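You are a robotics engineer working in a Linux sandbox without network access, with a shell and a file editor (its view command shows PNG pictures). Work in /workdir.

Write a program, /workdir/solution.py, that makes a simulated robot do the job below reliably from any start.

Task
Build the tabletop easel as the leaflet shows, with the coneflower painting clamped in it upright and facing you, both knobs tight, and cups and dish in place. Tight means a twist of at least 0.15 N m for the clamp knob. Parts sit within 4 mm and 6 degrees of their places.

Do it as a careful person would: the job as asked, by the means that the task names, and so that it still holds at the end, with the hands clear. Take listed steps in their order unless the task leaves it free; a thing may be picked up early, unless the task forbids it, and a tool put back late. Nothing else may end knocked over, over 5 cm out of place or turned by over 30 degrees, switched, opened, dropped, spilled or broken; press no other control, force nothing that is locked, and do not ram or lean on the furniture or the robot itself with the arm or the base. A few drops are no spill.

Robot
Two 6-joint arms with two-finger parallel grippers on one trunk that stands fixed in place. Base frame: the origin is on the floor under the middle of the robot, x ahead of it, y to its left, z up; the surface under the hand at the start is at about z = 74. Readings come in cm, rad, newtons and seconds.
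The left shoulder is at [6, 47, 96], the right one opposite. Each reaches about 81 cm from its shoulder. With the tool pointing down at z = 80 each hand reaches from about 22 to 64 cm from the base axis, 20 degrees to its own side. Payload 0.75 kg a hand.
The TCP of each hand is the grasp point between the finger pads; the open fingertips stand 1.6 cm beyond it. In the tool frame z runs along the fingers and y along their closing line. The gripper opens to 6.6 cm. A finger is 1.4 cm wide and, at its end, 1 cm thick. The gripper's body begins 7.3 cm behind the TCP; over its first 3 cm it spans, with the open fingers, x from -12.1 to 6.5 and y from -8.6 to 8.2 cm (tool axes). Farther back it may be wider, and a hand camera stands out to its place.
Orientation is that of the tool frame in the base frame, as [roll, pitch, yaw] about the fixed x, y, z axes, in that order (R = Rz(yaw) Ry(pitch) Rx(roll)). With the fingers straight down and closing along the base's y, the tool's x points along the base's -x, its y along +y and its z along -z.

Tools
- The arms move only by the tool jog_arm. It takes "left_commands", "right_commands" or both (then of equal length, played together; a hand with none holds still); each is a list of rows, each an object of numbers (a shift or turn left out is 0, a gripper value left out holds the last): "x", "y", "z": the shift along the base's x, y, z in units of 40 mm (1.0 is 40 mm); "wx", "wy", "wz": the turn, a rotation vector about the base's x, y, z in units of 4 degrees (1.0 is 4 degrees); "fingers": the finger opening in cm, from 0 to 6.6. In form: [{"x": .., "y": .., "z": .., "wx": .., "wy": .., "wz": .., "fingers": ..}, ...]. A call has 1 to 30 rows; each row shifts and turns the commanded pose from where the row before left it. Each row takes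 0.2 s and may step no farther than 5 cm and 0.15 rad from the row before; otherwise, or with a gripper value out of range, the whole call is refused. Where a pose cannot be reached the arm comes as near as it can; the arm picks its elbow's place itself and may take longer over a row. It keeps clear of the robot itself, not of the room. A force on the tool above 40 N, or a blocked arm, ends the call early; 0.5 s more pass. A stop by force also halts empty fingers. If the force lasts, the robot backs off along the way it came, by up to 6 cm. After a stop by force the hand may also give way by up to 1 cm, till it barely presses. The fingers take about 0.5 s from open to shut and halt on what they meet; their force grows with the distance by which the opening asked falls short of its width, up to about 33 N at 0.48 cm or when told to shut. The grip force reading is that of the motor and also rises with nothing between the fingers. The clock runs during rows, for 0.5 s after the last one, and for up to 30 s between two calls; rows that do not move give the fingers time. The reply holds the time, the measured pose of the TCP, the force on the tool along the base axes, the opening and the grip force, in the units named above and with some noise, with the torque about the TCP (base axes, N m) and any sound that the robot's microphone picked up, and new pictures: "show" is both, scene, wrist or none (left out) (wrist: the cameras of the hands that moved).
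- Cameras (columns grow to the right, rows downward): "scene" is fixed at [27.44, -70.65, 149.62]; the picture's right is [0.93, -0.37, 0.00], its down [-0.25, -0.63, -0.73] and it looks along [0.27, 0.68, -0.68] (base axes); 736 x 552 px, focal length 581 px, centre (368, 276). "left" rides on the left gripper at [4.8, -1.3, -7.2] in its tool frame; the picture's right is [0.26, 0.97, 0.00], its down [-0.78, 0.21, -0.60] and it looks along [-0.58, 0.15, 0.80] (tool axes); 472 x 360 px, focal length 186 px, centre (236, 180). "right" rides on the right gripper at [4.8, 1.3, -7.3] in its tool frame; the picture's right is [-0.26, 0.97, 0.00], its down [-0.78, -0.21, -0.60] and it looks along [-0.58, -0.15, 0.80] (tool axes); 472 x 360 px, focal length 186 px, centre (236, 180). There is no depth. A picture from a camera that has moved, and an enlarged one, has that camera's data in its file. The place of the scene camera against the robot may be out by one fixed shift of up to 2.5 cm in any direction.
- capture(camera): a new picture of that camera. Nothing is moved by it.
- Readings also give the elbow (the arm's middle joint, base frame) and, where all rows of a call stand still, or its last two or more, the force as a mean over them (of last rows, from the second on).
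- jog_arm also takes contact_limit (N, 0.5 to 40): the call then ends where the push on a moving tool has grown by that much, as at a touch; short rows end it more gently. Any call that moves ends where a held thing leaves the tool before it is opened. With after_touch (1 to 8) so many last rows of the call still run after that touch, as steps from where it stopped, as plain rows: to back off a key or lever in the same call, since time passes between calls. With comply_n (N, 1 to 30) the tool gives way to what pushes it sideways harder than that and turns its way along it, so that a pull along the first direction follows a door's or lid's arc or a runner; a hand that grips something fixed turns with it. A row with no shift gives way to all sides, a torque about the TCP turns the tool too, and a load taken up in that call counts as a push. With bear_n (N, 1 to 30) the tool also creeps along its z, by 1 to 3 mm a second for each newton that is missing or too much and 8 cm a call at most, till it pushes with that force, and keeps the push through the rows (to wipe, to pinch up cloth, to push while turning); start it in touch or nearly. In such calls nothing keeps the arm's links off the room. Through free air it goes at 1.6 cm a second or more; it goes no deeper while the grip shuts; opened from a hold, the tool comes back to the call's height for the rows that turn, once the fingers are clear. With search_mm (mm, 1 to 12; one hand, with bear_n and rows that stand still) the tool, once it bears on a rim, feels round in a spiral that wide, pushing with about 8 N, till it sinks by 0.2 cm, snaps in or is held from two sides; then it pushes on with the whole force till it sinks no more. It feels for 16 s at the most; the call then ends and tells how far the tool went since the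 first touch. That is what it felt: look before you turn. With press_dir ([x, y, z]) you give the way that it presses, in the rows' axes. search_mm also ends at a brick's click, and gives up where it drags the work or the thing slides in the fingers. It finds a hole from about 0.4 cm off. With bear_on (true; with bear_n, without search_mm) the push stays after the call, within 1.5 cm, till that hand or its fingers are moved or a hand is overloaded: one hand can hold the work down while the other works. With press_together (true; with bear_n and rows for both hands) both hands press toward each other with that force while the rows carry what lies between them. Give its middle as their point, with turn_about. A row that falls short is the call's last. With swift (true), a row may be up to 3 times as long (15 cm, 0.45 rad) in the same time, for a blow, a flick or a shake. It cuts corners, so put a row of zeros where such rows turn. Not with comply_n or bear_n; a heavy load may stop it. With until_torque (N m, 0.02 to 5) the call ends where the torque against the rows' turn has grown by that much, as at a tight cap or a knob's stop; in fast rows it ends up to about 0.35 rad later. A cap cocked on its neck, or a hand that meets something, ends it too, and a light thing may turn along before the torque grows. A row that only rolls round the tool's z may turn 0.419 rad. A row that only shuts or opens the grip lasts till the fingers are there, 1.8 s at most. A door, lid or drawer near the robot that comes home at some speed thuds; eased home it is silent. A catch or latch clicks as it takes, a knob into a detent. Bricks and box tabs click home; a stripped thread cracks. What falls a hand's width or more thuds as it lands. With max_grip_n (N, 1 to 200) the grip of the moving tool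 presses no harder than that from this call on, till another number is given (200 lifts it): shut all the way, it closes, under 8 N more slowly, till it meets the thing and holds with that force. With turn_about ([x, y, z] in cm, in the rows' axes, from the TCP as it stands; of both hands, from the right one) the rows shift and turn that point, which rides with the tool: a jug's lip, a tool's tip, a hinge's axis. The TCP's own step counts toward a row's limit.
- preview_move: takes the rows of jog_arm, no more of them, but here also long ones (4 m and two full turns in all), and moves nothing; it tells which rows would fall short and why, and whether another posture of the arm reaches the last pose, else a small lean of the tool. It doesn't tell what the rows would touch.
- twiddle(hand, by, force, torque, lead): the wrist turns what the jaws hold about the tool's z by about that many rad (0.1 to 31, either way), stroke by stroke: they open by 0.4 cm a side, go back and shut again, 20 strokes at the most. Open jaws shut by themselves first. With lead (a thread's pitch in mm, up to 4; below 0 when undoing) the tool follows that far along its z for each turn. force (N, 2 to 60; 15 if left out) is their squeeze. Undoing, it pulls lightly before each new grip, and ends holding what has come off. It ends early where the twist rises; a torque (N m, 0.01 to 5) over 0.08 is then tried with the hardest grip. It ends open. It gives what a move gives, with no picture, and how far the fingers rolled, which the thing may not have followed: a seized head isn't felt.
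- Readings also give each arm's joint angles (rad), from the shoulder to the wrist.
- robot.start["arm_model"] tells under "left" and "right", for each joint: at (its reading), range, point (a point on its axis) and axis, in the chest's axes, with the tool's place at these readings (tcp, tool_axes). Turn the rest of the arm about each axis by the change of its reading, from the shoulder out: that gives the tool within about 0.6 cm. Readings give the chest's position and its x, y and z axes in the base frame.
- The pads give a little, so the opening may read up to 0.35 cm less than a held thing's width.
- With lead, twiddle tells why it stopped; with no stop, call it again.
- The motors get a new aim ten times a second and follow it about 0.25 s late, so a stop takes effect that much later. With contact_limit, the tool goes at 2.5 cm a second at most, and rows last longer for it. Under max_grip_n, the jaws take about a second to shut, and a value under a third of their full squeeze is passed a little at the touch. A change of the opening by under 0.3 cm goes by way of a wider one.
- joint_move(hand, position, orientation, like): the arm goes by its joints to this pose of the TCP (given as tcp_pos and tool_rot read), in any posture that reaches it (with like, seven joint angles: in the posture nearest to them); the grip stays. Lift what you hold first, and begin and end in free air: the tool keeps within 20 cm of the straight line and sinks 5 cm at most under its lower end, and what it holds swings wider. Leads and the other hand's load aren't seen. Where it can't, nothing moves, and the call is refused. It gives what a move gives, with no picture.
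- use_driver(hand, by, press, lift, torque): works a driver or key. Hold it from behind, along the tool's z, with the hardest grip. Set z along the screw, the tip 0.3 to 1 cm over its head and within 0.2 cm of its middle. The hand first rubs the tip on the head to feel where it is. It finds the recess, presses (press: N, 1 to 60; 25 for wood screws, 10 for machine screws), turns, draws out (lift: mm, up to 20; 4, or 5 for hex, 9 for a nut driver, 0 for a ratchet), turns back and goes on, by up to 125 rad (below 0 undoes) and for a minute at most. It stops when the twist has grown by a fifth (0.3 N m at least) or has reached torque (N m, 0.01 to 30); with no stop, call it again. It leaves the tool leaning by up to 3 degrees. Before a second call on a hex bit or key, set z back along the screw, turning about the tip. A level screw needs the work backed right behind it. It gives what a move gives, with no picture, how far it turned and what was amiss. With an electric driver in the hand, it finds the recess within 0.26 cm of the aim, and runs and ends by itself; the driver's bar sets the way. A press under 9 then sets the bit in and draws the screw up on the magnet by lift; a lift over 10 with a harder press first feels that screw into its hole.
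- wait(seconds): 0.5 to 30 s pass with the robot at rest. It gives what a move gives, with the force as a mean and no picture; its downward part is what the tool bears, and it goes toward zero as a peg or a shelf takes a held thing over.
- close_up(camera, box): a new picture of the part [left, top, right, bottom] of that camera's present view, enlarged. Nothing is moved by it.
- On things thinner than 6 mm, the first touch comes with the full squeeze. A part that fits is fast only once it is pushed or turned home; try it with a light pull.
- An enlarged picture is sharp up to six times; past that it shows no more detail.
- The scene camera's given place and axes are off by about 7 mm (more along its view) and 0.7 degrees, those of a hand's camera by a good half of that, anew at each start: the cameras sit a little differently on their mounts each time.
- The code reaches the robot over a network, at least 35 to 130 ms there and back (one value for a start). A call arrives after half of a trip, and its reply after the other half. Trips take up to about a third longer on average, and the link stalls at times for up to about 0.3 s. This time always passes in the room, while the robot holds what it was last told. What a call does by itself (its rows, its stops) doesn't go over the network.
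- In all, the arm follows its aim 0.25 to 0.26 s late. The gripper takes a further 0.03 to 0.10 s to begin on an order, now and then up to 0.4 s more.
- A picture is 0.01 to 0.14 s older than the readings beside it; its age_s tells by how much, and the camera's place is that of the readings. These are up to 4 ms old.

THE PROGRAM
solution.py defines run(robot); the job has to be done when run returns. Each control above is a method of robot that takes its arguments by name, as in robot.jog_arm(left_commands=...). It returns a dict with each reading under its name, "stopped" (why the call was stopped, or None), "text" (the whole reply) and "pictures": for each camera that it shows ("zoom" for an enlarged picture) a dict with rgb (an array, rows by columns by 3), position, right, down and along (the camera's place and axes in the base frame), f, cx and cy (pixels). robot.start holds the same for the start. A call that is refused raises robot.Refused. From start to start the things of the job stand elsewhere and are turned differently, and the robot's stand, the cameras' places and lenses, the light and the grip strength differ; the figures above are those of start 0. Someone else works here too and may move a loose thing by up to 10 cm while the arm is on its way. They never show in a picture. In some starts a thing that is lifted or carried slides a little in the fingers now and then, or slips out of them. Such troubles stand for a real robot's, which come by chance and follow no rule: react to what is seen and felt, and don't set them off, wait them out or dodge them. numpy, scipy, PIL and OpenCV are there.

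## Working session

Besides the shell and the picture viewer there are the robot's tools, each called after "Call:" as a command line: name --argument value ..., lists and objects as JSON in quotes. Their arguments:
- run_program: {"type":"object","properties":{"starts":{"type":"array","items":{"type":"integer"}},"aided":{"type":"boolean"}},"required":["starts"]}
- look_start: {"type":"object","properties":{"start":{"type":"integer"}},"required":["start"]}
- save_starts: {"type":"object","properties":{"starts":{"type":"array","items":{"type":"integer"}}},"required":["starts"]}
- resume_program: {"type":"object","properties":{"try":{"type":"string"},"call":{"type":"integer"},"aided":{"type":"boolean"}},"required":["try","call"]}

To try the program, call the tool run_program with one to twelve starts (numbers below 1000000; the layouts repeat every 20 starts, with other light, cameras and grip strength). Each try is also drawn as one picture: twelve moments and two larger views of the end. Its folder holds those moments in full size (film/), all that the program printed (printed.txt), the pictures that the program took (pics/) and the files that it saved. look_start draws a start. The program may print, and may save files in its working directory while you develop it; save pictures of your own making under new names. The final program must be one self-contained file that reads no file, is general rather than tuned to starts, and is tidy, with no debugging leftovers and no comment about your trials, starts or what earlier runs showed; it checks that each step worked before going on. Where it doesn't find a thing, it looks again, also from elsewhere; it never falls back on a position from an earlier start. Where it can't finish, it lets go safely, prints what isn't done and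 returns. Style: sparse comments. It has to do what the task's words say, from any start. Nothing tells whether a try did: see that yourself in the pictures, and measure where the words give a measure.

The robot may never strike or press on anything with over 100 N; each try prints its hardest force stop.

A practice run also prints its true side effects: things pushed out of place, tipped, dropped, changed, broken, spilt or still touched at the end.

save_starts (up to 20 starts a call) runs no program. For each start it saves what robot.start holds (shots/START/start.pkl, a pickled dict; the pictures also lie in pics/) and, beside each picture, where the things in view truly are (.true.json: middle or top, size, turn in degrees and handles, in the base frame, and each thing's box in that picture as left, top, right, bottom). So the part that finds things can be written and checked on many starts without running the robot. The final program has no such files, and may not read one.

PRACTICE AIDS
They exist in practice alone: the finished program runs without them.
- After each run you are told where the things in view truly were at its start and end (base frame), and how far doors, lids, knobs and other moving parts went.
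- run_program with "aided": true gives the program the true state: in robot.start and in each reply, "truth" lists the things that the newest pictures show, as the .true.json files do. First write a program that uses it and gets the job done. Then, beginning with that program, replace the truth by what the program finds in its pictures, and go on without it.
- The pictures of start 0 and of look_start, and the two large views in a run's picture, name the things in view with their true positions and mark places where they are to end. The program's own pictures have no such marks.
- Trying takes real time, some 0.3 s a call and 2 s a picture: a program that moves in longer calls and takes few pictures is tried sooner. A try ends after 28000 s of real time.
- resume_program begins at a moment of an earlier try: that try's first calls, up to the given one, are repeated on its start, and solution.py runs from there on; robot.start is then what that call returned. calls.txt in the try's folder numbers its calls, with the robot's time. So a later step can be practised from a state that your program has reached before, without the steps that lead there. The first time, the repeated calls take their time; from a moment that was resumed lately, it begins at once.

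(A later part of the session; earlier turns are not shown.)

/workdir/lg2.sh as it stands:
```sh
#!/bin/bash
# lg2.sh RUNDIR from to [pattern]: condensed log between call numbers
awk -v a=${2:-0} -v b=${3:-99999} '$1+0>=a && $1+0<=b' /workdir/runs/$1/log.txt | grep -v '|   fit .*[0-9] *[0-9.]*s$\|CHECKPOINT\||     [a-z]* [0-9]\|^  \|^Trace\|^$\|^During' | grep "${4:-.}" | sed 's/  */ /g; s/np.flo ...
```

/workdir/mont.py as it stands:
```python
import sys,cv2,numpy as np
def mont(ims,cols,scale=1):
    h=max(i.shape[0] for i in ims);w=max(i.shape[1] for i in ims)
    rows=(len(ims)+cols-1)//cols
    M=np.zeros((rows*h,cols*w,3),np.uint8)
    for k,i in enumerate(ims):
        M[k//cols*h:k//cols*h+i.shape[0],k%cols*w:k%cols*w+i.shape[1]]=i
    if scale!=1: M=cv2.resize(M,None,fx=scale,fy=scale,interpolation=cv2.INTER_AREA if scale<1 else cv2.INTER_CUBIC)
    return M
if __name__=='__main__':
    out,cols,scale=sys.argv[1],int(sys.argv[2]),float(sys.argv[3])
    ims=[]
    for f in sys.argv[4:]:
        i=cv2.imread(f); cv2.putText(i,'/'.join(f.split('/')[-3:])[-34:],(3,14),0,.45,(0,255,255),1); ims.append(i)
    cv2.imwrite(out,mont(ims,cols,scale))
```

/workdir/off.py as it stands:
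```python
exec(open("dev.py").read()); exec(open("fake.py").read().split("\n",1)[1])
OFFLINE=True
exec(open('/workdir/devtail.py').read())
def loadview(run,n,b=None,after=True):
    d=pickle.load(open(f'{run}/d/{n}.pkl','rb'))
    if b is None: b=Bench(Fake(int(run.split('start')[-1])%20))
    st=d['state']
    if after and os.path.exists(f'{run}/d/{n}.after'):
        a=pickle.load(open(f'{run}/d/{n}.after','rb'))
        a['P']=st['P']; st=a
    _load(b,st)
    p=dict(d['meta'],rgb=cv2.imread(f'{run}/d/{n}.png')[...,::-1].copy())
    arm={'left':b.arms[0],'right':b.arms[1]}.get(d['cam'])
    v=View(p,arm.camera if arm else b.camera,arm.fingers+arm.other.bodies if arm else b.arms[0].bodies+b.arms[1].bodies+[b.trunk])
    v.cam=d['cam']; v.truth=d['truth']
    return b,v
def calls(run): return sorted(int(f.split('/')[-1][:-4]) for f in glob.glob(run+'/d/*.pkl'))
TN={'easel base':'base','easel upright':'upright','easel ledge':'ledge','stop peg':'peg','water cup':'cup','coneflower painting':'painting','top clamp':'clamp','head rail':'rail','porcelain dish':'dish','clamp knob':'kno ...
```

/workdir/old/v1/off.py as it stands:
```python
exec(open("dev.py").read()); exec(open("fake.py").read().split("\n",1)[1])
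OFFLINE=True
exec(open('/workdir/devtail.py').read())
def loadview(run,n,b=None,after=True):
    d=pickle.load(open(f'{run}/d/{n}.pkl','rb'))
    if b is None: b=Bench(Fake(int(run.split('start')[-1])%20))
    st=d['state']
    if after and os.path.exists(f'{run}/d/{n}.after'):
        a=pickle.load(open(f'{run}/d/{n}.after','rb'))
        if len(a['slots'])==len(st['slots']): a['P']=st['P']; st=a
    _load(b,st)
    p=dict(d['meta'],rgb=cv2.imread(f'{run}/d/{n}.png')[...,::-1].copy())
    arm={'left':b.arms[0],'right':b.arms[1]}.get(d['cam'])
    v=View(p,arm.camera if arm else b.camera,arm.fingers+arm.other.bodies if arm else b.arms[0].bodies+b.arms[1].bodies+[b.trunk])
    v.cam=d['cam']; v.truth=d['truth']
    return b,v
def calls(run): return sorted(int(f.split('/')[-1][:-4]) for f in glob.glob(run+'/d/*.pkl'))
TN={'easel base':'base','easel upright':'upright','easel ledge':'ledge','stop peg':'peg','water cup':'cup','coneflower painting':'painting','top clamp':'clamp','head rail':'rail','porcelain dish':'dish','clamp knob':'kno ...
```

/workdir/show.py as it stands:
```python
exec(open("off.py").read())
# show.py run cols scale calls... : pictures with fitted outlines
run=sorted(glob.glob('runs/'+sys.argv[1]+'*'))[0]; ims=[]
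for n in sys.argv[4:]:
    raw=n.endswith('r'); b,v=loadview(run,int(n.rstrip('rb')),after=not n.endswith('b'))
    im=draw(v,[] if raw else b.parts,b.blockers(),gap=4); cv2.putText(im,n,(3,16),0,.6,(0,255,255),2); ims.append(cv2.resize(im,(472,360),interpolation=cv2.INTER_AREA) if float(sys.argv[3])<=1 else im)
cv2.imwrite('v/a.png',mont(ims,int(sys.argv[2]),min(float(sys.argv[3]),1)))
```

View /workdir/v/a.png

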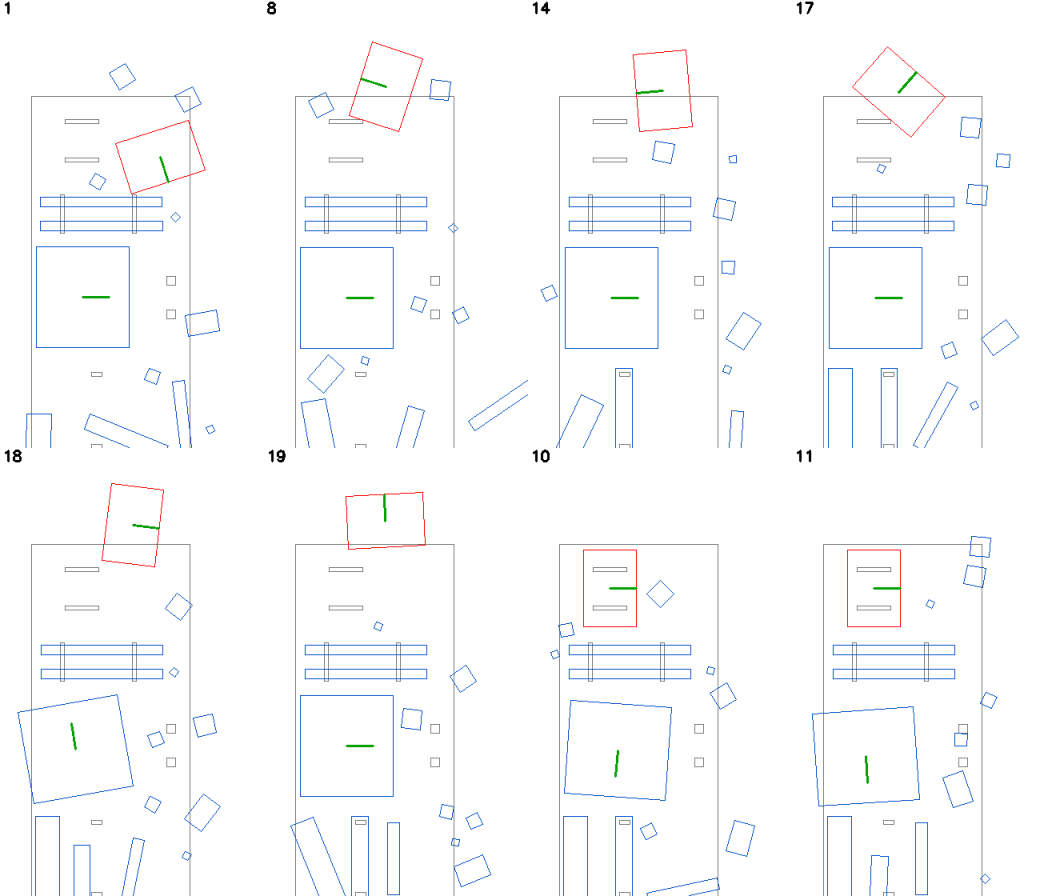

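```bash
cd /workdir; python show.py 023_start1 2 1.0 657 658 658r 670
```

```text
(no output)
```

View /workdir/v/a.png

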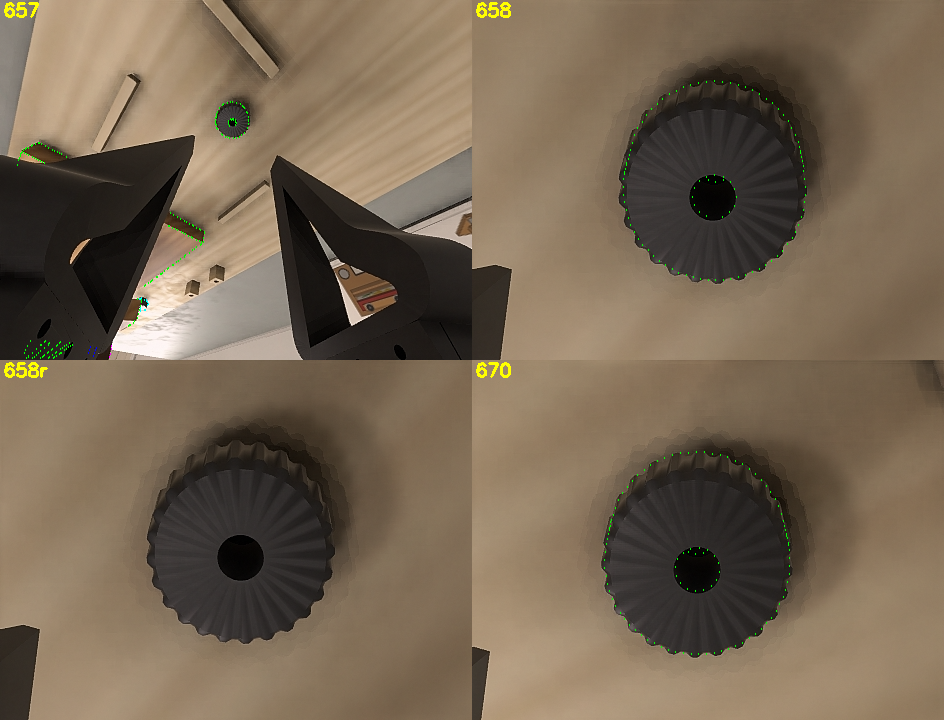

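```bash
cd /workdir; cat src/c_vision.py; cat off.py show.py | head -60
```

```text
# ---------------------------------------------------------------- fitting shapes to pictures

SLACK = spread(0.015, 0.1)


def stated_pose(picture):
    u, _, vt = np.linalg.svd(np.array([picture['right'], picture['down'], picture['along']], float).T)
    return pose(picture['position'], u @ vt)


class View:
    """A picture, the body that its camera rides on and the bodies of the robot that may be in the way."""

    def __init__(self, picture, camera, screens=()):
        self.camera, self.source, self.screens, self.f = camera, camera, list(screens), picture['f']
        self.c = np.array([picture['cx'], picture['cy']]) - 0.5
        self.rgb = np.asarray(picture['rgb'], np.float32)
        self.size = np.array(self.rgb.shape[1::-1])
        self.tone = cv2.GaussianBlur(16 * np.sqrt(self.rgb + 4), (0, 0), 0.6)
        self.maps = {}

    def freeze(self):
        """Keeps the picture usable after the arms have moved."""
        self.camera = Body('camera', local=self.camera.T)
        self.screens = [Body(b.name, b.shape, b.T) for b in self.screens]
        return self

    def pixels(self, local):
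        return self.f * local[..., :2] / np.maximum(local[..., 2:], 0.1) + self.c

    def project(self, points):
        return self.pixels(apply(inv(self.camera.T), points))

    def within(self, uv, margin=2):
        return np.all((uv > margin) & (uv < self.size - 1 - margin), -1)

    def rays(self, uv):
        flat = (np.asarray(uv, float) - self.c) / self.f
        return np.concatenate([flat, np.ones_like(flat[..., :1])], -1) @ self.camera.T[:3, :3].T

    def on_level(self, uv, z):
        eye, rays = self.camera.T[:3, 3], self.rays(uv)
        return eye + rays * (z - eye[2]) / np.minimum(rays[..., 2:], -1e-3)

    def sample(self, image, uv):
        flat = np.asarray(uv, np.float32).reshape(-1, 2)
        padded = np.vstack([flat, np.zeros((1024 - len(flat) % 1024, 2), np.float32)]).reshape(-1, 1024, 2)
        values = cv2.remap(image, padded, None, cv2.INTER_LINEAR, borderMode=cv2.BORDER_REPLICATE)
        return values.reshape(-1, *image.shape[2:])[:len(flat)].reshape(*uv.shape[:-1], *image.shape[2:])

    def crossings(self, uv, normal, reach):
        """Offsets and strengths of the picture's edges along each normal."""
        steps = np.arange(-reach - 2, reach + 3)
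        lines = uv[:, None] + steps[:, None] * normal[:, None]
        side = (normal[:, ::-1] * (1, -1))[:, None]
        strips = self.sample(self.tone, np.array([lines + k * side for k in (-2, -1, 0, 1, 2)]))
        mean = strips.mean(0)
        slope = norm(mean[:, 2:] - mean[:, :-2], axis=-1) / 2
        askew = norm(strips[3, :, 1:-1] - strips[1, :, 1:-1], axis=-1) / 2
        a, b, c = slope[:, :-2], slope[:, 1:-1], slope[:, 2:]
        peak = (b > a) & (b >= c) & (askew[:, 1:-1] < 0.5 * b + 1.5) & self.within(lines[:, 2:-2], 1)
        strength = np.where(peak, b ** 2 / (b ** 2 + 5.0 ** 2) * (1 + 0.1 * np.log1p(b)) / 1.4, 0)
        where = steps[2:-2] + 0.5 * (a - c) / np.minimum(a - 2 * b + c, -1e-6) * peak
        best = np.argsort(-strength, axis=1)[:, :3 + reach // 3]
        return np.take_along_axis(where, best, 1), np.take_along_axis(strength, best, 1)

    def edge_maps(self, level):
        """For each of eight directions, the edges with that normal, in a picture shrunk 2 ** level times."""
        if level not in self.maps:
            if level:
                layers = [cv2.resize(m, None, fx=0.5, fy=0.5, interpolation=cv2.INTER_AREA) for m in self.edge_maps(level - 1)[0]]
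            else:
                dx, dy = (cv2.Sobel(self.tone, -1, *d) / 8 for d in ((1, 0), (0, 1)))
                xx, xy, yy = (cv2.GaussianBlur(cv2.transform(a * b, np.ones((1, 3))), (0, 0), 0.8)
                              for a, b in ((dx, dx), (dx, dy), (dy, dy)))
                power = np.hypot(xx - yy, 2 * xy) + np.float32(1e-6)
                cos, sin, strength = (xx - yy) / power, 2 * xy / power, power / (power + 16)
                layers = [0.5 + float(np.cos(a) / 2) * cos + float(np.sin(a) / 2) * sin for a in np.arange(8) * np.pi / 4]
                layers = [(255 * strength * (m * m * m) ** 2).astype(np.uint8) for m in layers]
            cross = cv2.getStructuringElement(cv2.MORPH_CROSS, (3, 3))
            layers = np.array([cv2.dilate(m, cross) for m in layers])
            soft = np.array([cv2.GaussianBlur(m, (0, 0), 0.8) for m in layers], np.int16)
            self.maps[level] = layers, soft - (soft.sum(0) // 13).astype(np.int16)
        return self.maps[level]

    def edge_score(self, uv, normal, level):
        maps = self.edge_maps(level)[1]
        bins = np.rint(np.arctan2(normal[..., 1], normal[..., 0]) * 8 / np.pi).astype(int) % 8
        at = ((uv + 0.5) / 2 ** level).astype(int)
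        u, v = np.clip(at[..., 0], 0, maps.shape[2] - 1), np.clip(at[..., 1], 0, maps.shape[1] - 1)
        return maps[bins, v, u] * ((u == at[..., 0]) & (v == at[..., 1])) / 255


class Outline:
    """The edge points of a body that a view shows."""

    def __init__(self, view, body, blockers, gap=5, most=260):
        self.view, self.body = view, body
        shape, T = body.shape, inv(view.camera.T) @ body.T
        sight = shape.P - inv(T)[:3, 3]
        local = apply(T, shape.P)
        rim = np.sum(sight * shape.n1, 1) * np.sum(sight * shape.n2, 1) < 0
        self.index = np.flatnonzero((local[:, 2] > 1) & view.within(view.pixels(local)) & (rim | ~shape.soft))
        if len(self.index):
            self.update()
            gap = max(gap, 0.012 * view.f * shape.radius / np.median(self.depth))
            cells = np.c_[self.uv // gap, np.arctan2(*self.normal.T) % np.pi // 0.8, self.depth // 1.5].astype(int)
            index = self.index[np.unique(cells @ (1, 1000, 10 ** 6, 10 ** 7), return_index=True)[1]]
            others = [b for b in blockers if b is not body]
            index = index[~hidden(view.camera.T[:3, 3], apply(body.T, shape.P[index]), view.screens + [body] + others)]
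            self.index = RANDOM.permutation(index)[:most]
        self.update()

    def update(self):
        """Pixels, normals, and how the pixels move with a twist about the body's centre."""
        shape, view = self.body.shape, self.view
        T, P = inv(view.camera.T) @ self.body.T, shape.P[self.index]
        local = apply(T, P)
        self.uv, self.depth = view.pixels(local), local[:, 2]
        by_point = (T[:2, :3] - (local[:, :2] / local[:, 2:])[:, :, None] * T[2, :3]) * (view.f / self.depth)[:, None, None]
        self.normal = unit(np.einsum('nij,nj->ni', by_point, shape.along[self.index])[:, ::-1] * (1, -1))
        self.rates = np.concatenate([by_point, np.cross((P - shape.centre)[:, None], by_point)], 2)

    def links(self, belief):
        return belief.rates(self.body, self.view.camera, self.body.T @ pose(self.body.shape.centre))


def fit(belief, views, bodies, blockers, least=0.45):
    """Moves all that is uncertain until the bodies' edges lie on those in the pictures, or else leaves it be.
    Returns the share of edge points that match, and their number."""
    def outlines():
        found = [Outline(v, b, blockers) for v in views for b in bodies]
        return [o for o in found if len(o.index) > 3]

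    saved, sets, results = belief.save(), outlines(), []
    if not sets:
        return 0.0, 0
    leap, leaps, wander = coarse_step(belief, sets)
    for drift in (leap, 0 * leap) if leaps > 1.5 else (leap,):
        belief.move(drift)
        fitted = sets
        for reach in (7, 4, 2) if wander > 1.5 else (4, 2):
            fitted = (outlines() or fitted) if wander > 4 and reach != 4 and drift.any() else fitted
            step, share, P = fine_step(belief, fitted, drift, reach)
            belief.move(step)
            drift = drift + step
        belief.P = (P + P.T) / 2
        odds = drift @ np.linalg.solve(saved[0] + 1e-10 * np.eye(len(P)), drift)
        results.append((share - 0.003 * odds, share, sum(len(o.index) for o in fitted), belief.save()))
        belief.restore(saved)
    _, share, count, best = max(results, key=first)
    if share >= least:
        belief.restore(best)
    return share, count


def fine_step(belief, sets, drift, reach):
    """The step that best lays the edge points on the edges within reach pixels; the share that match; the covariance."""
    for o in sets:
        o.update()
    P, B = belief.P, np.array([o.links(belief) for o in sets])
    owner = np.concatenate([np.full(len(o.index), k) for k, o in enumerate(sets)])
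    starts = np.flatnonzero(np.diff(owner, prepend=-1))
    J = np.vstack([np.einsum('ni,nij->nj', o.normal, o.rates) for o in sets])
    where, strength = map(np.vstack, zip(*(o.view.crossings(o.uv, o.normal, reach) for o in sets)))
    noise = np.concatenate([1 + (o.body.shape.blur * o.view.f / o.depth) ** 2 for o in sets])
    used = np.flatnonzero(np.abs(B).max((0, 1)) > 0)
    B, twist = B[:, :, used], np.zeros((len(sets), 6))
    for width in np.geomspace(reach / 2, max(reach / 4, 0.6), 6):
        error = where - np.sum(J * twist[owner], 1, keepdims=True)
        pull = strength * np.exp(-0.5 * (error / width) ** 2)
        aim = (pull * where).sum(1) / (pull.sum(1) + 1e-9)
        weighted = J * (pull.sum(1) / (pull.sum(1) + 0.15) / (noise + width ** 2) / 2)[:, None]
        own = np.add.reduceat(weighted[:, :, None] * J[:, None], starts)
        ease = inv(np.eye(6) + own @ SLACK)
        own, pulls = ease @ own, ease @ np.add.reduceat(weighted * aim[:, None], starts)[..., None]
        info = (B.swapaxes(1, 2) @ own @ B).sum(0)
        gain = P[:, used] @ inv(np.eye(len(used)) + info @ P[np.ix_(used, used)])
        step = gain @ ((B.swapaxes(1, 2) @ pulls).sum(0)[:, 0] + info @ drift[used]) - drift
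        twist = B @ step[used]
        twist = twist + (pulls - own @ twist[..., None])[..., 0] @ SLACK
    share = np.mean((np.minimum(strength * 2, 1) * np.exp(-0.5 * error ** 2 / noise[:, None])).max(1))
    return step, share, P - gain @ info @ P[used]


def matches(views, body, blockers):
    """For each edge point of the body that the views show, how well the picture bears it out."""
    found = [np.zeros(0)]
    for o in (Outline(view, body, blockers, 2.5, 900) for view in views):
        if len(o.index):
            where, strength = o.view.crossings(o.uv, o.normal, 2)
            noise = 0.6 + (body.shape.blur * o.view.f / o.depth[:, None]) ** 2
            found.append((np.minimum(strength * 1.6, 1) * np.exp(-0.5 * where ** 2 / noise)).max(1))
    return np.concatenate(found)


def coarse_step(belief, sets):
    """A random search for the likely step that best lays the edges on the pictures' own.
    Also returns by how many pixels it moves them, and by how many they might have been off."""
    root = np.linalg.cholesky(belief.P + 1e-10 * np.eye(len(belief.P)))
    thin = max(sum(len(o.index) for o in sets) // 300, 1)
    rates = [o.rates[::thin] @ (o.links(belief) @ root) for o in sets]
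    flat = np.concatenate(rates).reshape(-1, len(root))
    _, spans, ways = np.linalg.svd(flat.T @ flat / len(flat), hermitian=True)
    wander, ways = np.sqrt(spans.sum()), ways[spans > 0.4]
    rates, best = [(r @ ways.T).astype(np.float32) for r in rates], np.zeros((1, len(ways)))
    for scale in (1.3, 0.8, 0.45, 0.25, 0.12, 0.06):
        if wander * scale < 2 or not len(ways):
            break
        level = int(np.clip(np.log2(wander * scale / 3), 0, 3))
        tries = np.vstack([best, best[RANDOM.integers(len(best), size=500)] + scale * RANDOM.normal(size=(500, len(ways)))])
        score = sum(o.view.edge_score(o.uv[::thin] + np.tensordot(tries, r, (1, 2)), o.normal[::thin], level).sum(1)
                    for o, r in zip(sets, rates)) * 2 / len(flat)
        best = tries[np.argsort(0.002 * np.sum(tries ** 2, 1) - score)[:10]]
    return root @ ways.T @ best[0], np.sqrt(2 * np.mean((flat @ ways.T @ best[0]) ** 2)), wander
exec(open("dev.py").read()); exec(open("fake.py").read().split("\n",1)[1])
OFFLINE=True
exec(open('/workdir/devtail.py').read())
def loadview(run,n,b=None,after=True):
    d=pickle.load(open(f'{run}/d/{n}.pkl','rb'))
    if b is None: b=Bench(Fake(int(run.split('start')[-1])%20))
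    st=d['state']
    if after and os.path.exists(f'{run}/d/{n}.after'):
        a=pickle.load(open(f'{run}/d/{n}.after','rb'))
        a['P']=st['P']; st=a
    _load(b,st)
    p=dict(d['meta'],rgb=cv2.imread(f'{run}/d/{n}.png')[...,::-1].copy())
    arm={'left':b.arms[0],'right':b.arms[1]}.get(d['cam'])
    v=View(p,arm.camera if arm else b.camera,arm.fingers+arm.other.bodies if arm else b.arms[0].bodies+b.arms[1].bodies+[b.trunk])
    v.cam=d['cam']; v.truth=d['truth']
    return b,v
def calls(run): return sorted(int(f.split('/')[-1][:-4]) for f in glob.glob(run+'/d/*.pkl'))
TN={'easel base':'base','easel upright':'upright','easel ledge':'ledge','stop peg':'peg','water cup':'cup','coneflower painting':'painting','top clamp':'clamp','head rail':'rail','porcelain dish':'dish','clamp knob':'knob','tabletop easel leaflet':'leaflet'}
exec(open("off.py").read())
# show.py run cols scale calls... : pictures with fitted outlines
run=sorted(glob.glob('runs/'+sys.argv[1]+'*'))[0]; ims=[]
for n in sys.argv[4:]:
    raw=n.endswith('r'); b,v=loadview(run,int(n.rstrip('rb')),after=not n.endswith('b'))
    im=draw(v,[] if raw else b.parts,b.blockers(),gap=4); cv2.putText(im,n,(3,16),0,.6,(0,255,255),2); ims.append(cv2.resize(im,(472,360),interpolation=cv2.INTER_AREA) if float(sys.argv[3])<=1 else im)
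cv2.imwrite('v/a.png',mont(ims,int(sys.argv[2]),min(float(sys.argv[3]),1)))
```

```bash
cd /workdir; grep CHECKPOINT runs/023_start5/log.txt | cut -c1-70; for s in 5 1 19; do ls -l --time-style=full-iso runs/023_start$s/ck_* | awk '{print $7,$9}' | sort | cut -c1-8,19- | tr '\n' ' ' | sed 's#runs/023_##g'; echo; done; nproc; free -m
```

```text
42 110| CHECKPOINT seen cpu 45
98 204| CHECKPOINT in_upright1 cpu 61
143 288| CHECKPOINT in_upright2 cpu 73
321 479| CHECKPOINT in_peg13 cpu 97
402 579| CHECKPOINT in_peg12 cpu 114
484 703| CHECKPOINT in_ledge5 cpu 133
534 787| CHECKPOINT in_painting3 cpu 153
589 847| CHECKPOINT in_clamp4 cpu 161
662 948| CHECKPOINT in_rail6 cpu 178
882 1492| CHECKPOINT in_knob10 cpu 206
1076 1924| CHECKPOINT in_knob11 cpu 216
1149 2016| CHECKPOINT in_dish7 cpu 227
1217 2118| CHECKPOINT in_cup8 cpu 243
10:48:26 start5/ck_seen.pkl 10:51:39 start5/ck_in_upright1.pkl 10:54:11 start5/ck_in_upright2.pkl 11:00:36 start5/ck_in_peg13.pkl 11:03:28 start5/ck_in_peg12.pkl 11:07:27 start5/ck_in_ledge5.pkl 11:09:55 start5/ck_in_painting3.pkl 11:11:53 start5/ck_in_clamp4.pkl 11:14:41 start5/ck_in_rail6.pkl 11:36:09 start5/ck_in_knob10.pkl 11:52:34 start5/ck_in_knob11.pkl 11:54:53 start5/ck_in_dish7.pkl 11:57:06 start5/ck_in_cup8.pkl 
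10:48:08 start1/ck_seen.pkl 10:52:35 start1/ck_in_upright2.pkl 10:55:45 start1/ck_in_upright1.pkl 10:58:47 start1/ck_in_peg12.pkl 11:01:02 start1/ck_in_peg13.pkl 11:04:12 start1/ck_in_ledge5.pkl 11:08:10 start1/ck_in_painting3.pkl 11:11:09 start1/ck_in_clamp4.pkl 11:13:43 start1/ck_in_rail6.pkl 12:13:43 start1/ck_in_knob10.pkl 12:35:32 start1/ck_in_knob11.pkl 12:51:51 start1/ck_in_dish7.pkl 12:53:25 start1/ck_in_cup9.pkl 12:54:57 start1/ck_in_cup8.pkl 
10:48:26 start19/ck_seen.pkl 10:53:33 start19/ck_in_upright2.pkl 10:56:03 start19/ck_in_upright1.pkl 10:58:55 start19/ck_in_peg13.pkl 11:00:46 start19/ck_in_peg12.pkl 11:04:27 start19/ck_in_ledge5.pkl 11:19:10 start19/ck_in_painting3.pkl 11:21:36 start19/ck_in_clamp4.pkl 11:24:17 start19/ck_in_rail6.pkl 11:55:21 start19/ck_in_knob11.pkl 
2
               total        used        free      shared  buff/cache   available
Mem:            3987         368        3062          13         810        3618
Swap:              0           0           0
```

```bash
cd /workdir; W=150 ./lg2.sh 023_start1 1405 1500 | grep -v "PLAN\|SITE" | head -40; echo ------; W=150 ./lg2.sh 023_start5 1217 1400 | grep -v "SITE" | head -40
```

```text
1406 3191| yaw [22.0]
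1411 3203| STROKE [ 0.15 0.14 -0.12 -0. -0. -0.01] [ -9.6 -13.6 -3.8] twist 0.53 roll -0.04 gap 2.47
1414 3210| yaw [-78.0]
1416 3210| sight 2 doubt 0.065 off [-0.07 0.07 -0.64] [ -0.51 0.87 -61.55]
1416 3210| HEIGHT 0.014 easel [-4.52 -0.32] -0.4 [(-78.0, 102.3)]
1418 3215| STEP dish 0
1418 3215| hold right [-2.05 0. 1.4 ] z [ 0. 0. -1.] y [-1. 0. 0.] q [0.65 0.41 1.75 0.02 0.97 0.67]
1423 3227| hold right [2.05 0. 1.4 ] z [ 0. -0. -1.] y [1. 0. 0.] q [0.65 0.42 1.74 0.01 0.98 0.67]
1427 3233| hold right [-2.05 0. 1.4 ] z [ 0. 0. -1.] y [-1. 0. 0.] q [0.65 0.42 1.74 0.01 0.98 0.67]
1436 3247| closing, off by [-0.01 -0.05 0.07] [ 1.6 1.3 -6.2]
1437 3248| gap 0.20 for 0.30
1440 3250| hold right [-2.05 -0.01 1.31] z [ 0. -0. -1.] y [-1. 0. -0.] q [0.65 0.5 1.77 0.01 0.87 0.67]
1450 3261| hold right [-2.05 0. 1.4 ] z [ 0. 0. -1.] y [-1. 0. 0.] q [0.59 0.31 1.92 0.01 0.91 0.62]
1458 3277| closing, off by [0.02 0.07 0.04] [3.4 1. 3.8]
1459 3278| gap 0.18 for 0.30
1462 3280| hold right [-2.05 -0.04 1.29] z [ 0. 0. -1.] y [-1. 0. -0.] q [0.59 0.4 1.95 0.01 0.79 0.62]
1472 3291| hold right [2.05 0. 1.4 ] z [ 0. -0. -1.] y [1. 0. 0.] q [0.59 0.31 1.92 0.01 0.91 0.61]
1476 3297| hold right [-2.05 0. 1.4 ] z [ 0. 0. -1.] y [-1. 0. 0.] q [0.59 0.31 1.92 0.01 0.91 0.6 ]
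1484 3310| closing, off by [-0.07 0.01 -0.03] [1.6 0.4 4.4]
1485 3311| gap 0.18 for 0.30
1488 3313| hold right [-2.05 0.06 1.31] z [ 0. 0. -1.] y [-1. 0. -0.] q [0.59 0.39 1.96 0.01 0.78 0.62]
1498 3324| MISHAP the dish could not be taken hold of
------
1217 2118| REST cup [ 0.02 -0.04 0.06 0.03 0.14 0.75]
1217 2118| STEP cup -1
1217 2118| PLAN cup [('9.5', 'l', 'tuple'), ('43.3', 'r', 'Spot'), ('44.6', 'l', 'Spot')]
1217 2118| hold left [0. 0. 2.5] z [-0.09 0.44 0.89] y [1. 0.01 0.1 ] q [-1.18 0.76 1.11 0.2 1.08 0.36]
1217 2118| MISHAP no clear way for the right arm
1228 2169| STEP cup -1
1228 2169| PLAN cup [('10.2', 'l', 'tuple'), ('44.0', 'l', 'Spot'), ('44.5', 'r', 'Spot')]
1228 2169| hold left [ 0. -0. 2.5] z [-0.08 0.58 0.81] y [1. 0.01 0.09] q [-1.14 0.63 1.41 0.11 0.74 0.45]
1232 2206| MISHAP the cup has gone
1241 2217| STEP cup -1
1241 2217| PLAN cup [('10.0', 'l', 'tuple'), ('43.9', 'l', 'Spot'), ('44.1', 'r', 'Spot')]
1241 2217| hold left [ 0.19 -0.18 2.02] z [-0.35 0.35 0.87] y [0.71 0.71 0. ] q [-1.09 1.05 0.52 -0.02 1.56 1.29]
1246 2256| MISHAP the cup has gone
1261 2290| CHECK upright 0.684220646340245 [ 0.05 0.03 -0.19 0.02 -0.05 2.59]
1264 2290| CHECK upright 0.7753413844684461 [-0. 0.02 -0.17 -0.17 0.05 1. ]
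1267 2290| CHECK painting 0.8398348346314858 [ 0.07 0.04 -0.05 -0.05 4.21 0.13]
1270 2290| CHECK clamp 0.732009055059964 [-0. 0.01 0.02 -0.07 2.99 0. ]
1273 2290| CHECK ledge 0.7585779789029978 [ 0.1 0.02 0.12 -0.05 -4.3 0.13]
1276 2290| CHECK rail 0.7583524383202244 [ 0.09 0.03 0.01 0. 0.35 -0.25]
1279 2290| CHECK dish 0.6864553206849477 [-0.07 0.01 0.12 0.32 0.27 0.12]
1281 2290| CHECK cup 0.8946486109693075 [-0.05 -0.07 0.17 -0.14 0.34 0.62]
1284 2290| CHECK knob 0.6981592628570961 [ 0.02 0.01 -0.02 -1.07 -0.78 -68.31]
1286 2290| CHECK knob 0.746005785252984 [ 0.05 0.02 -0.04 -0.98 0.17 -58.21]
1289 2290| CHECK peg 0.8470988039048356 [ 0.1 0.05 0.12 -2.44 -4.01 -2.01]
1292 2290| CHECK peg 0.6853569637945299 [ 0.1 0.14 0.16 -3.59 -3.45 -3.29]
1292 2290| STEP cup -1
1292 2290| PLAN cup [('9.9', 'r', 'tuple'), ('44.2', 'r', 'Spot'), ('44.4', 'l', 'Spot')]
1292 2290| hold right [0. 0. 2.5] z [-0.19 0.1 0.98] y [ 0.01 0.99 -0.1 ] q [ 1.01 0.41 1.76 -0.04 0.7 -2.11]
1297 2337| MISHAP the cup has gone
1308 2358| STEP cup -1
1308 2358| PLAN cup [('11.2', 'r', 'tuple'), ('11.4', 'r', 'tuple'), ('45.2', 'r', 'Spot')]
1308 2358| hold right [0. 0. 2.5] z [-0.19 0.1 0.98] y [ 0.01 0.99 -0.1 ] q [ 1.01 0.41 1.76 -0.04 0.7 -2.11]
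1312 2400| MISHAP the cup has gone
1322 2419| STEP cup -1
1322 2419| PLAN cup [('10.8', 'r', 'tuple'), ('10.9', 'r', 'tuple'), ('45.1', 'r', 'Spot')]
1322 2419| hold right [ 0. -0. 2.5] z [-0.19 0.1 0.98] y [ 0.01 1. -0.1 ] q [ 1.01 0.4 1.77 -0.02 0.69 -2.11]
1327 2462| MISHAP the cup has gone
1344 2515| CHECK upright 0.662427764782326 [-0. 0.01 -0.16 0. 0.05 2.01]
1347 2515| CHECK upright 0.7411998695796174 [-0.08 0.03 -0.1 -0.1 0.1 1.4 ]
1350 2515| CHECK painting 0.8323639521439381 [ 0.05 0.04 -0.03 -0.03 4.11 0.17]
```

```bash
cd /workdir; awk '$1+0>=1418 && $1+0<=1452' runs/023_start1/log.txt | grep -v "^.*fit .*many" | cut -c1-130 | head -50;  ls runs/023_start1/d | grep png | sed 's/.png//' | sort -n | awk '$1>=1419 && $1<=1452' | tr '\n' ' '; echo; ls runs/023_start5/d | grep png | sed 's/.png//' | sort -n | awk '$1>=1220 && $1<=1250' | tr '\n' ' '; grep " cup " runs/023_start5/log.txt | grep "|     cup" | awk '$1<60' | cut -c1-100
```

```text
1418 3215| CHECKPOINT in_knob11 cpu 1255
1418 3215| SITE 1.1920014811286088 0.4061407305972601
1418 3215| STEP dish 0
1418 3215| PLAN dish [('2.6', 'r', 'NoneType'), ('inf', 'l', 'NoneType')]
1418 3215|    hold right [-2.05  0.    1.4 ] z [ 0.  0. -1.] y [-1.  0.  0.] q [0.65 0.41 1.75 0.02 0.97 0.67]
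1423 3227|   fit [1422, 1423] dish 0.74 n520 moved 0.18 0.8  0.35s
1423 3227|     dish 1.00 761 0.71 195 [0.01 0.01 1.  ] [ 39.7 -22.2  75.9]
1423 3227|   fit [1422, 1423] dish 0.89 n263 moved 0.10 0.6  0.19s
1423 3227|     dish 0.80 289 0.87 122 [-0. -0. -1.] [ 39.7 -22.2  76. ]
1423 3227|   fit [1422, 1423] dish 0.89 n258 moved 0.04 0.0  0.17s
1423 3227|     dish 1.00 289 0.87 121 [-0. -0. -1.] [ 39.7 -22.2  76. ]
1423 3227|   fit [1422, 1423] dish 0.71 n520 moved 0.01 0.1  0.16s
1423 3227|     dish 1.25 763 0.70 190 [0. 0. 1.] [ 39.7 -22.2  76. ]
1423 3227|   fit [1422, 1423, 1421] dish 0.76 n661 moved 0.06 1.1  0.26s
1423 3227|     dish 0.36 1035 0.72 283 [-0.02 -0.    1.  ] [ 39.7 -22.2  75.9]
1423 3227|   fit [1422, 1423, 1421] dish 0.74 n669 moved 0.04 0.9  0.24s
1423 3227|     dish 0.36 1047 0.72 286 [0.02 0.01 1.  ] [ 39.7 -22.2  75.9]
1423 3227|   fit [1422, 1423, 1421] dish 0.91 n298 moved 0.09 0.4  0.20s
1423 3227|     dish 0.34 391 0.86 158 [ 0.01 -0.   -1.  ] [ 39.7 -22.2  76. ]
1423 3227|   fit [1422, 1423, 1421] dish 0.89 n307 moved 0.07 1.2  0.14s
1423 3227|     dish 0.28 392 0.85 156 [-0.  0. -1.] [ 39.7 -22.2  76. ]
1423 3227|   fit [1422, 1423, 1421] dish 0.88 n324 moved 0.10 1.1  0.19s
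1423 3227|     dish 0.29 392 0.85 158 [-0.  0. -1.] [ 39.7 -22.2  76. ]
1423 3227|   fit [1422, 1423, 1421] dish 0.72 n663 moved 0.02 0.1  0.26s
1423 3227|     dish 0.46 1039 0.71 265 [-0. -0.  1.] [ 39.7 -22.2  76. ]
1423 3227|   fit [1422, 1423, 1421] dish 0.72 n667 moved 0.01 0.2  0.15s
1423 3227|     dish 0.46 1048 0.70 262 [0. 0. 1.] [ 39.7 -22.2  76. ]
1423 3227| PLAN dish [('2.3', 'r', 'NoneType'), ('inf', 'l', 'NoneType')]
1423 3227|    hold right [2.05 0.   1.4 ] z [ 0. -0. -1.] y [1. 0. 0.] q [0.65 0.42 1.74 0.01 0.98 0.67]
1427 3233|   fit [1426, 1427] dish 0.68 n520 moved 0.02 0.4  0.38s
1427 3233|     dish 1.00 757 0.67 163 [-0.01 -0.    1.  ] [ 39.7 -22.2  75.9]
1427 3233|   fit [1426, 1427] dish 0.87 n262 moved 0.10 0.5  0.13s
1427 3233|     dish 0.80 291 0.86 119 [-0.  0. -1.] [ 39.7 -22.2  76. ]
1427 3233|   fit [1426, 1427] dish 0.89 n259 moved 0.04 0.0  0.14s
1427 3233|     dish 1.00 292 0.86 119 [ 0.  0. -1.] [ 39.7 -22.2  76. ]
1427 3233|   fit [1426, 1427] dish 0.68 n520 moved 0.02 0.1  0.17s
1427 3233|     dish 1.25 759 0.67 165 [-0. -0.  1.] [ 39.7 -22.2  75.9]
1427 3233|   fit [1426, 1427, 1425] dish 0.76 n663 moved 0.05 1.5  0.14s
1427 3233|     dish 0.37 1046 0.70 266 [0.02 0.01 1.  ] [ 39.7 -22.2  75.9]
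1427 3233|   fit [1426, 1427, 1425] dish 0.76 n653 moved 0.06 5.4  0.13s
1427 3233|     dish 0.36 990 0.75 300 [-0.09 -0.    1.  ] [ 39.7 -22.2  76. ]
1427 3233|   fit [1426, 1427, 1425] dish 0.87 n318 moved 0.12 1.0  0.22s
1427 3233|     dish 0.34 394 0.84 155 [ 0. -0. -1.] [ 39.7 -22.2  76. ]
1427 3233|   fit [1426, 1427, 1425] dish 0.92 n274 moved 0.10 1.9  0.19s
1427 3233|     dish 0.26 391 0.84 153 [-0.  0. -1.] [ 39.7 -22.2  76. ]
1427 3233|   fit [1426, 1427, 1425] dish 0.85 n323 moved 0.10 5.2  0.18s
1427 3233|     dish 0.29 395 0.84 154 [-0.  0. -1.] [ 39.7 -22.2  76. ]
1427 3233|   fit [1426, 1427, 1425] dish 0.71 n658 moved 0.02 0.1  0.13s
1427 3233|     dish 0.46 1047 0.70 258 [ 0. -0.  1.] [ 39.7 -22.2  75.9]
1427 3233|   fit [1426, 1427, 1425] dish 0.70 n656 moved 0.05 0.3  0.15s
1421 1422 1423 1425 1426 1427 1429 1430 1431 1433 1434 1439 1440 1442 1443 1448 1449 1450 1452 
1223 1224 1225 1226 1227 1228 1230 1231 1232 1236 1237 1238 1239 1240 1241 1244 1245 1246 1250 10 21|     cup 0.38 224 0.78 74 [-0.06 -0.08  1.  ] [47.8 50.9 75.7]
10 21|     cup 0.31 141 0.76 43 [ 0.03 -0.03 -1.  ] [47.9 51.1 75.8]
10 21|     cup 0.30 136 0.75 41 [-0.04  0.05 -1.  ] [47.9 51.  75.8]
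10 21|     cup 0.39 142 0.75 42 [ 0. -0. -1.] [47.9 51.  75.8]
10 21|     cup 0.47 247 0.72 66 [-0. -0.  1.] [47.8 50.9 75.8]
10 21|     cup 0.32 292 0.77 93 [0.27 0.42 0.87] [65.7 25.9 76.2]
10 21|     cup 0.25 192 0.76 60 [-0.48  0.04 -0.88] [65.5 25.7 76.6]
10 21|     cup 0.25 193 0.74 56 [ 0.28 -0.4  -0.87] [65.7 25.9 76.3]
```

```bash
cd /workdir; python show.py 023_start1 3 1.0 1422 1422r 1423 1448 1449 1450 && cp v/a.png v/b.png; python show.py 023_start5 3 1.0 1230 1231 1232 1244 1245 1246; python mont.py v/c.png 1 0.85 v/b.png v/a.png;  awk '$1+0>=1228 && $1+0<=1246' runs/023_start5/log.txt | grep "|     cup" | cut -c1-100 | head -40
```

```text
1232 2206|     cup 1.00 160 0.36 -14 [ 0.34 -0.33 -0.88] [35.6 -4.3 77.8]
1241 2217|     cup 1.00 449 0.52 31 [0.27 0.25 0.93] [35.5 -4.5 78. ]
1241 2217|     cup 1.00 536 0.32 -71 [ 0.19 -0.01  0.98] [35.7 -4.  78.7]
1241 2217|     cup 0.80 130 0.79 45 [ 0.32 -0.31 -0.9 ] [35.4 -4.6 78. ]
1246 2256|     cup 1.00 125 0.43 -3 [ 0.28 -0.33 -0.9 ] [35.7 -4.4 77.9]
1246 2256|     cup 0.13 256 0.54 23 [ 0.01  0.05 -1.  ] [36.  -4.  78.7]
1246 2256|     cup 0.13 517 0.40 -24 [ 0.01 -0.04  1.  ] [36.  -4.  78.5]
1246 2256|     cup 0.16 244 0.47 6 [ 0.  0. -1.] [36.1 -3.9 78.9]
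```

View /workdir/v/c.png

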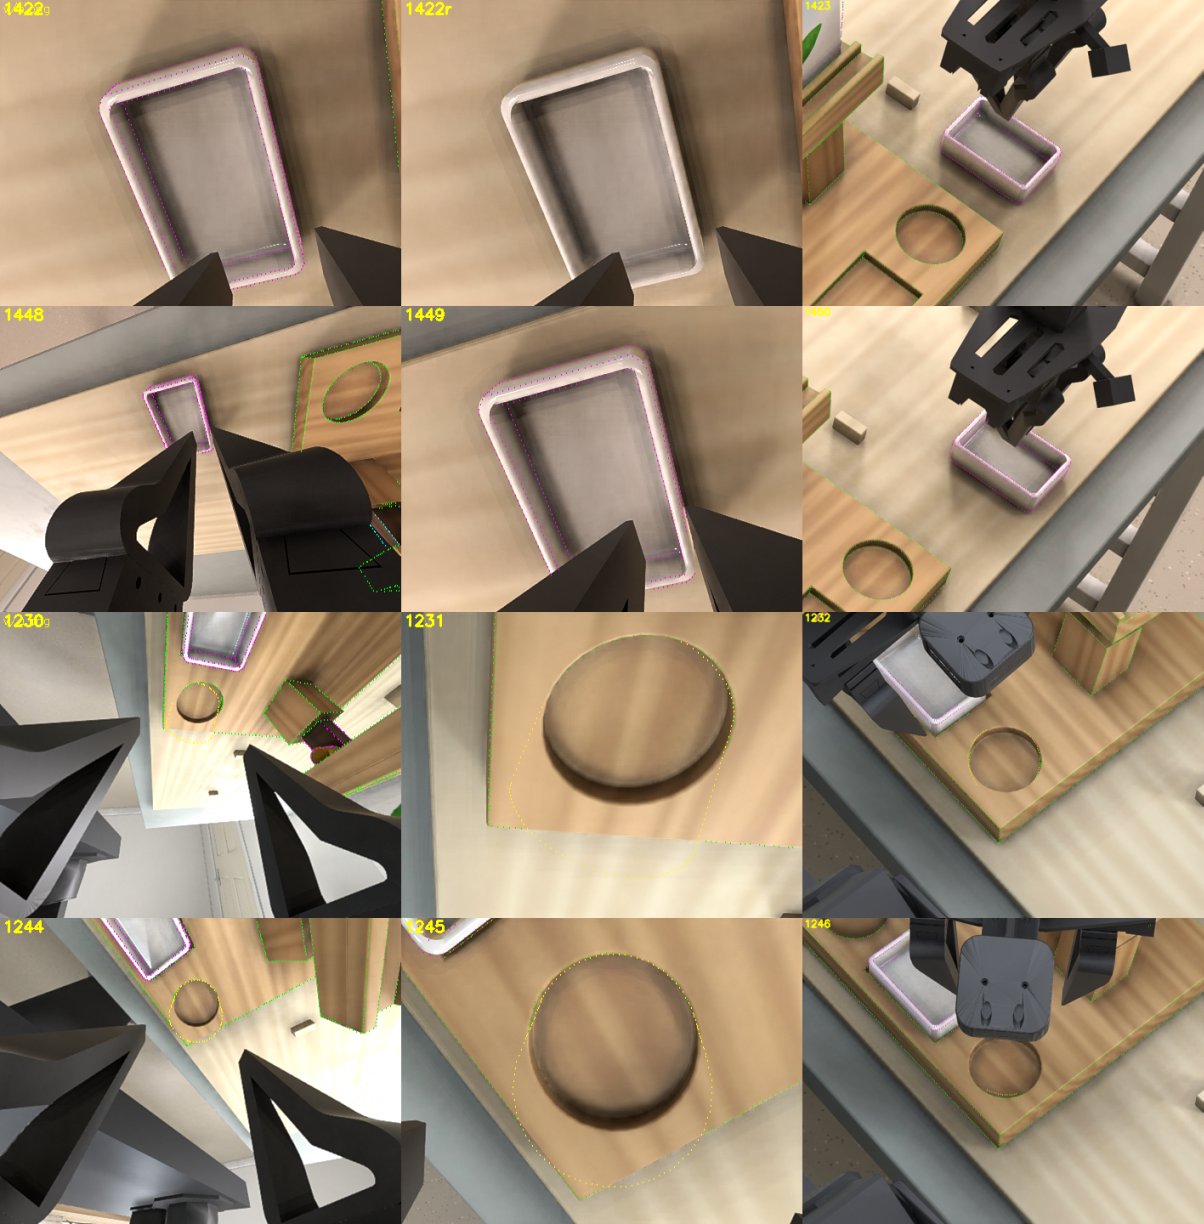

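```bash
cd /workdir; awk '$1+0>=1218 && $1+0<=1228' runs/023_start5/log.txt | grep -v "many" | cut -c1-130 | head -12; W=150 ./lg2.sh 023_start1 1436 1475 PLAN; W=150 ./lg2.sh 023_start1 1498 1745 | grep -v "SITE\|CHECK\|closing\|gap\|sight" | awk 'NR>12' | head -44
```

```text
1228 2169|   fit [1223, 1224, 1225, 1226, 1227, 1228] base 0.88 n1147 moved 0.02 0.1  0.13s
1228 2169|   fit [1223, 1224, 1225, 1226, 1227, 1228] cup 0.81 n86 moved 0.07 1.1  0.38s
1228 2169| SITE 0.41018944609014957 0.33858971141287425
1228 2169| STEP cup -1
1228 2169| PLAN cup [('10.2', 'l', 'tuple'), ('44.0', 'l', 'Spot'), ('44.5', 'r', 'Spot')]
1228 2169|    hold left [ 0.  -0.   2.5] z [-0.08  0.58  0.81] y [1.   0.01 0.09] q [-1.14  0.63  1.41  0.11  0.74  0.45]
1440 3250| PLAN dish [('7.0', 'r', 'Spot'), ('7.0', 'r', 'Spot'), ('7.0', 'r', 'Spot')]
1450 3261| PLAN dish [('2.3', 'r', 'NoneType'), ('inf', 'l', 'NoneType')]
1462 3280| PLAN dish [('7.0', 'r', 'Spot'), ('7.0', 'r', 'Spot'), ('7.0', 'r', 'Spot')]
1472 3291| PLAN dish [('2.3', 'r', 'NoneType'), ('inf', 'l', 'NoneType')]
1535 3375| PLAN dish [('7.0', 'r', 'Spot'), ('7.0', 'r', 'Spot'), ('7.0', 'r', 'Spot')]
1535 3375| hold right [-2.05 0.04 1.27] z [ 0. -0. -1.] y [-1. 0. -0.] q [0.59 0.4 1.95 0.01 0.79 0.61]
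1545 3386| PLAN dish [('2.3', 'r', 'NoneType'), ('inf', 'l', 'NoneType')]
1545 3386| hold right [-2.05 0. 1.4 ] z [ 0. 0. -1.] y [-1. 0. 0.] q [0.59 0.31 1.92 0.01 0.91 0.62]
1557 3405| PLAN dish [('7.0', 'r', 'Spot'), ('7.0', 'r', 'Spot'), ('7.0', 'r', 'Spot')]
1557 3405| hold right [-2.05 0. 1.27] z [ 0. -0. -1.] y [-1. 0. -0.] q [0.59 0.4 1.94 0.01 0.8 0.62]
1567 3416| PLAN dish [('2.3', 'r', 'NoneType'), ('inf', 'l', 'NoneType')]
1567 3416| hold right [2.05 0. 1.4 ] z [ 0. -0. -1.] y [1. 0. 0.] q [0.59 0.31 1.92 0.01 0.91 0.61]
1571 3422| MISHAP the dish could not be taken hold of
1580 3433| STEP dish 0
1580 3433| PLAN dish [('2.7', 'r', 'NoneType'), ('inf', 'l', 'NoneType')]
1580 3433| hold right [-2.05 0. 1.4 ] z [ 0. 0. -1.] y [-1. 0. 0.] q [0.59 0.31 1.92 0.01 0.91 0.61]
1595 3456| PLAN dish [('1.4', 'r', 'NoneType')]
1595 3456| hold right [-2.05 0.17 1.44] z [-0. 0. -1.] y [-1. 0. 0.] q [0.59 0.39 1.95 0.02 0.78 0.61]
1614 3482| entered to 0.04 [0.1 0.23] [-0.4 -0.3 10.7]
1624 3492| entered to 0.20 [0.04 0.02] [-4.8 -6.6 9. ]
1633 3501| entered to 0.07 [0.15 0.19] [ -8.3 -10.7 9. ]
1645 3514| entered to 0.09 [0.12 0.05] [ -8.7 -11. 8.4]
1658 3529| entered to 0.25 [0.01 0.04] [-6.5 -9.3 7.2]
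1671 3543| entered to 0.31 [ 0.11 -0.04] [ -9.4 -12. 6. ]
1681 3553| entered to 0.26 [ 0.04 -0.02] [-0.7 -1. 7.9]
1692 3565| entered to 0.10 [0.11 0.1 ] [-6.1 -9.4 8.4]
1694 3568| MISHAP the dish does not go in
1704 3581| PLAN dish [('7.4', 'r', 'Spot'), ('7.4', 'r', 'Spot'), ('7.4', 'r', 'Spot')]
1704 3581| hold right [-2.04 0.24 1.58] z [-0. -0.06 -1. ] y [-1. 0. 0.] q [ 0.01 -1. 2.14 -0.01 1.3 0.01]
1741 3610| STEP dish 0
1741 3610| PLAN dish [('2.5', 'r', 'NoneType'), ('inf', 'l', 'NoneType')]
1741 3610| hold right [2.05 0. 1.4 ] z [ 0. -0. -1.] y [1. 0. 0.] q [0.59 0.3 1.93 0.01 0.91 0.61]
```

```bash
cd /workdir; W=150 ./lg2.sh 023_start14 1255 1325 | grep -v "SITE\|CHECK" | head -30;  ls runs/023_start14/d | grep png | sed 's/.png//' | sort -n | awk '$1>=1283 && $1<=1305' | tr '\n' ' '; echo; W=150 ./lg2.sh 023_start1 1596 1635 | head -20; ls runs/023_start1/d | grep png | sed 's/.png//' | sort -n | awk '$1>=1600 && $1<=1635' | tr '\n' ' '
```

```text
1255 2388| gap 4.10 for 4.20
1258 2390| PLAN cup [('0.6', 'l', 'NoneType')]
1258 2390| hold left [ 0.06 -0.01 2.49] z [ 0.26 -0. -0.97] y [ 0. 1. -0.] q [-0.28 0.53 1.69 -0.33 0.75 1.07]
1268 2413| sight 3 doubt 0.036 off [ 0.01 -0.74 2.12] [0.29 0.11 1.13]
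1273 2419| sight 3 doubt 0.031 off [-0.04 0.11 0.57] [ 0.11 0.07 -0.15]
1282 2429| sight 3 doubt 0.031 off [-0.07 -0.11 0.32] [-0.43 -0.1 0.12]
1283 2432| entered to -0.06 [ 0.21 -0.35] [-6. 7.1 11.6]
1287 2434| sight 3 doubt 0.031 off [-0.06 0.07 0.48] [0.22 0.41 0.08]
1294 2440| sight 3 doubt 0.030 off [-0. 0.02 0.36] [-0.02 0.13 0.36]
1295 2443| entered to -0.05 [ 0.09 -0.22] [-3.3 4.1 13.2]
1299 2445| sight 3 doubt 0.031 off [-0.06 -0.04 0.67] [ 0.05 -0.06 -0.27]
1304 2449| sight 3 doubt 0.029 off [-0.01 0.03 0.31] [ 0.08 0.08 -0.07]
1305 2452| entered to -0.04 [ 0.22 -0.33] [ 0. 0.5 13.2]
1309 2454| sight 3 doubt 0.030 off [-0.03 0.08 0.54] [ 0.13 0.14 -0.05]
1318 2464| sight 3 doubt 0.030 off [-0.07 -0.02 0.35] [-0.01 0.16 -0.27]
1319 2467| entered to 0.00 [ 0.11 -0.27] [-0.9 3.7 13.1]
1323 2469| sight 3 doubt 0.030 off [-0.03 0.01 0.57] [ 0.38 0.13 -0.19]
1285 1286 1287 1292 1293 1294 1297 1298 1299 1302 1303 1304 
1601 3468| sight 3 doubt 0.047 off [0.07 0.21 1.9 ] [ 0.97 -0.17 -0.2 ]
1605 3471| sight 2 doubt 0.054 off [-0.15 0.01 0.61] [0.07 0.22 0.01]
1613 3480| sight 2 doubt 0.057 off [-0.03 -0.03 0.3 ] [-0.15 0.04 0.38]
1614 3482| entered to 0.04 [0.1 0.23] [-0.4 -0.3 10.7]
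1617 3484| sight 2 doubt 0.058 off [-0.07 0.02 0.36] [0.13 0.29 0.1 ]
1623 3490| sight 2 doubt 0.058 off [ 0. -0.03 0.37] [ 0.13 -0. -0.54]
1624 3492| entered to 0.20 [0.04 0.02] [-4.8 -6.6 9. ]
1627 3494| sight 2 doubt 0.065 off [0.01 0.05 0.63] [0.09 0.02 0.17]
1632 3499| sight 2 doubt 0.059 off [0.03 0.03 0.34] [ 0.31 -0.05 0.12]
1633 3501| entered to 0.07 [0.15 0.19] [ -8.3 -10.7 9. ]
1600 1601 1604 1605 1612 1613 1616 1617 1622 1623 1626 1627 1631 1632 1635 
```

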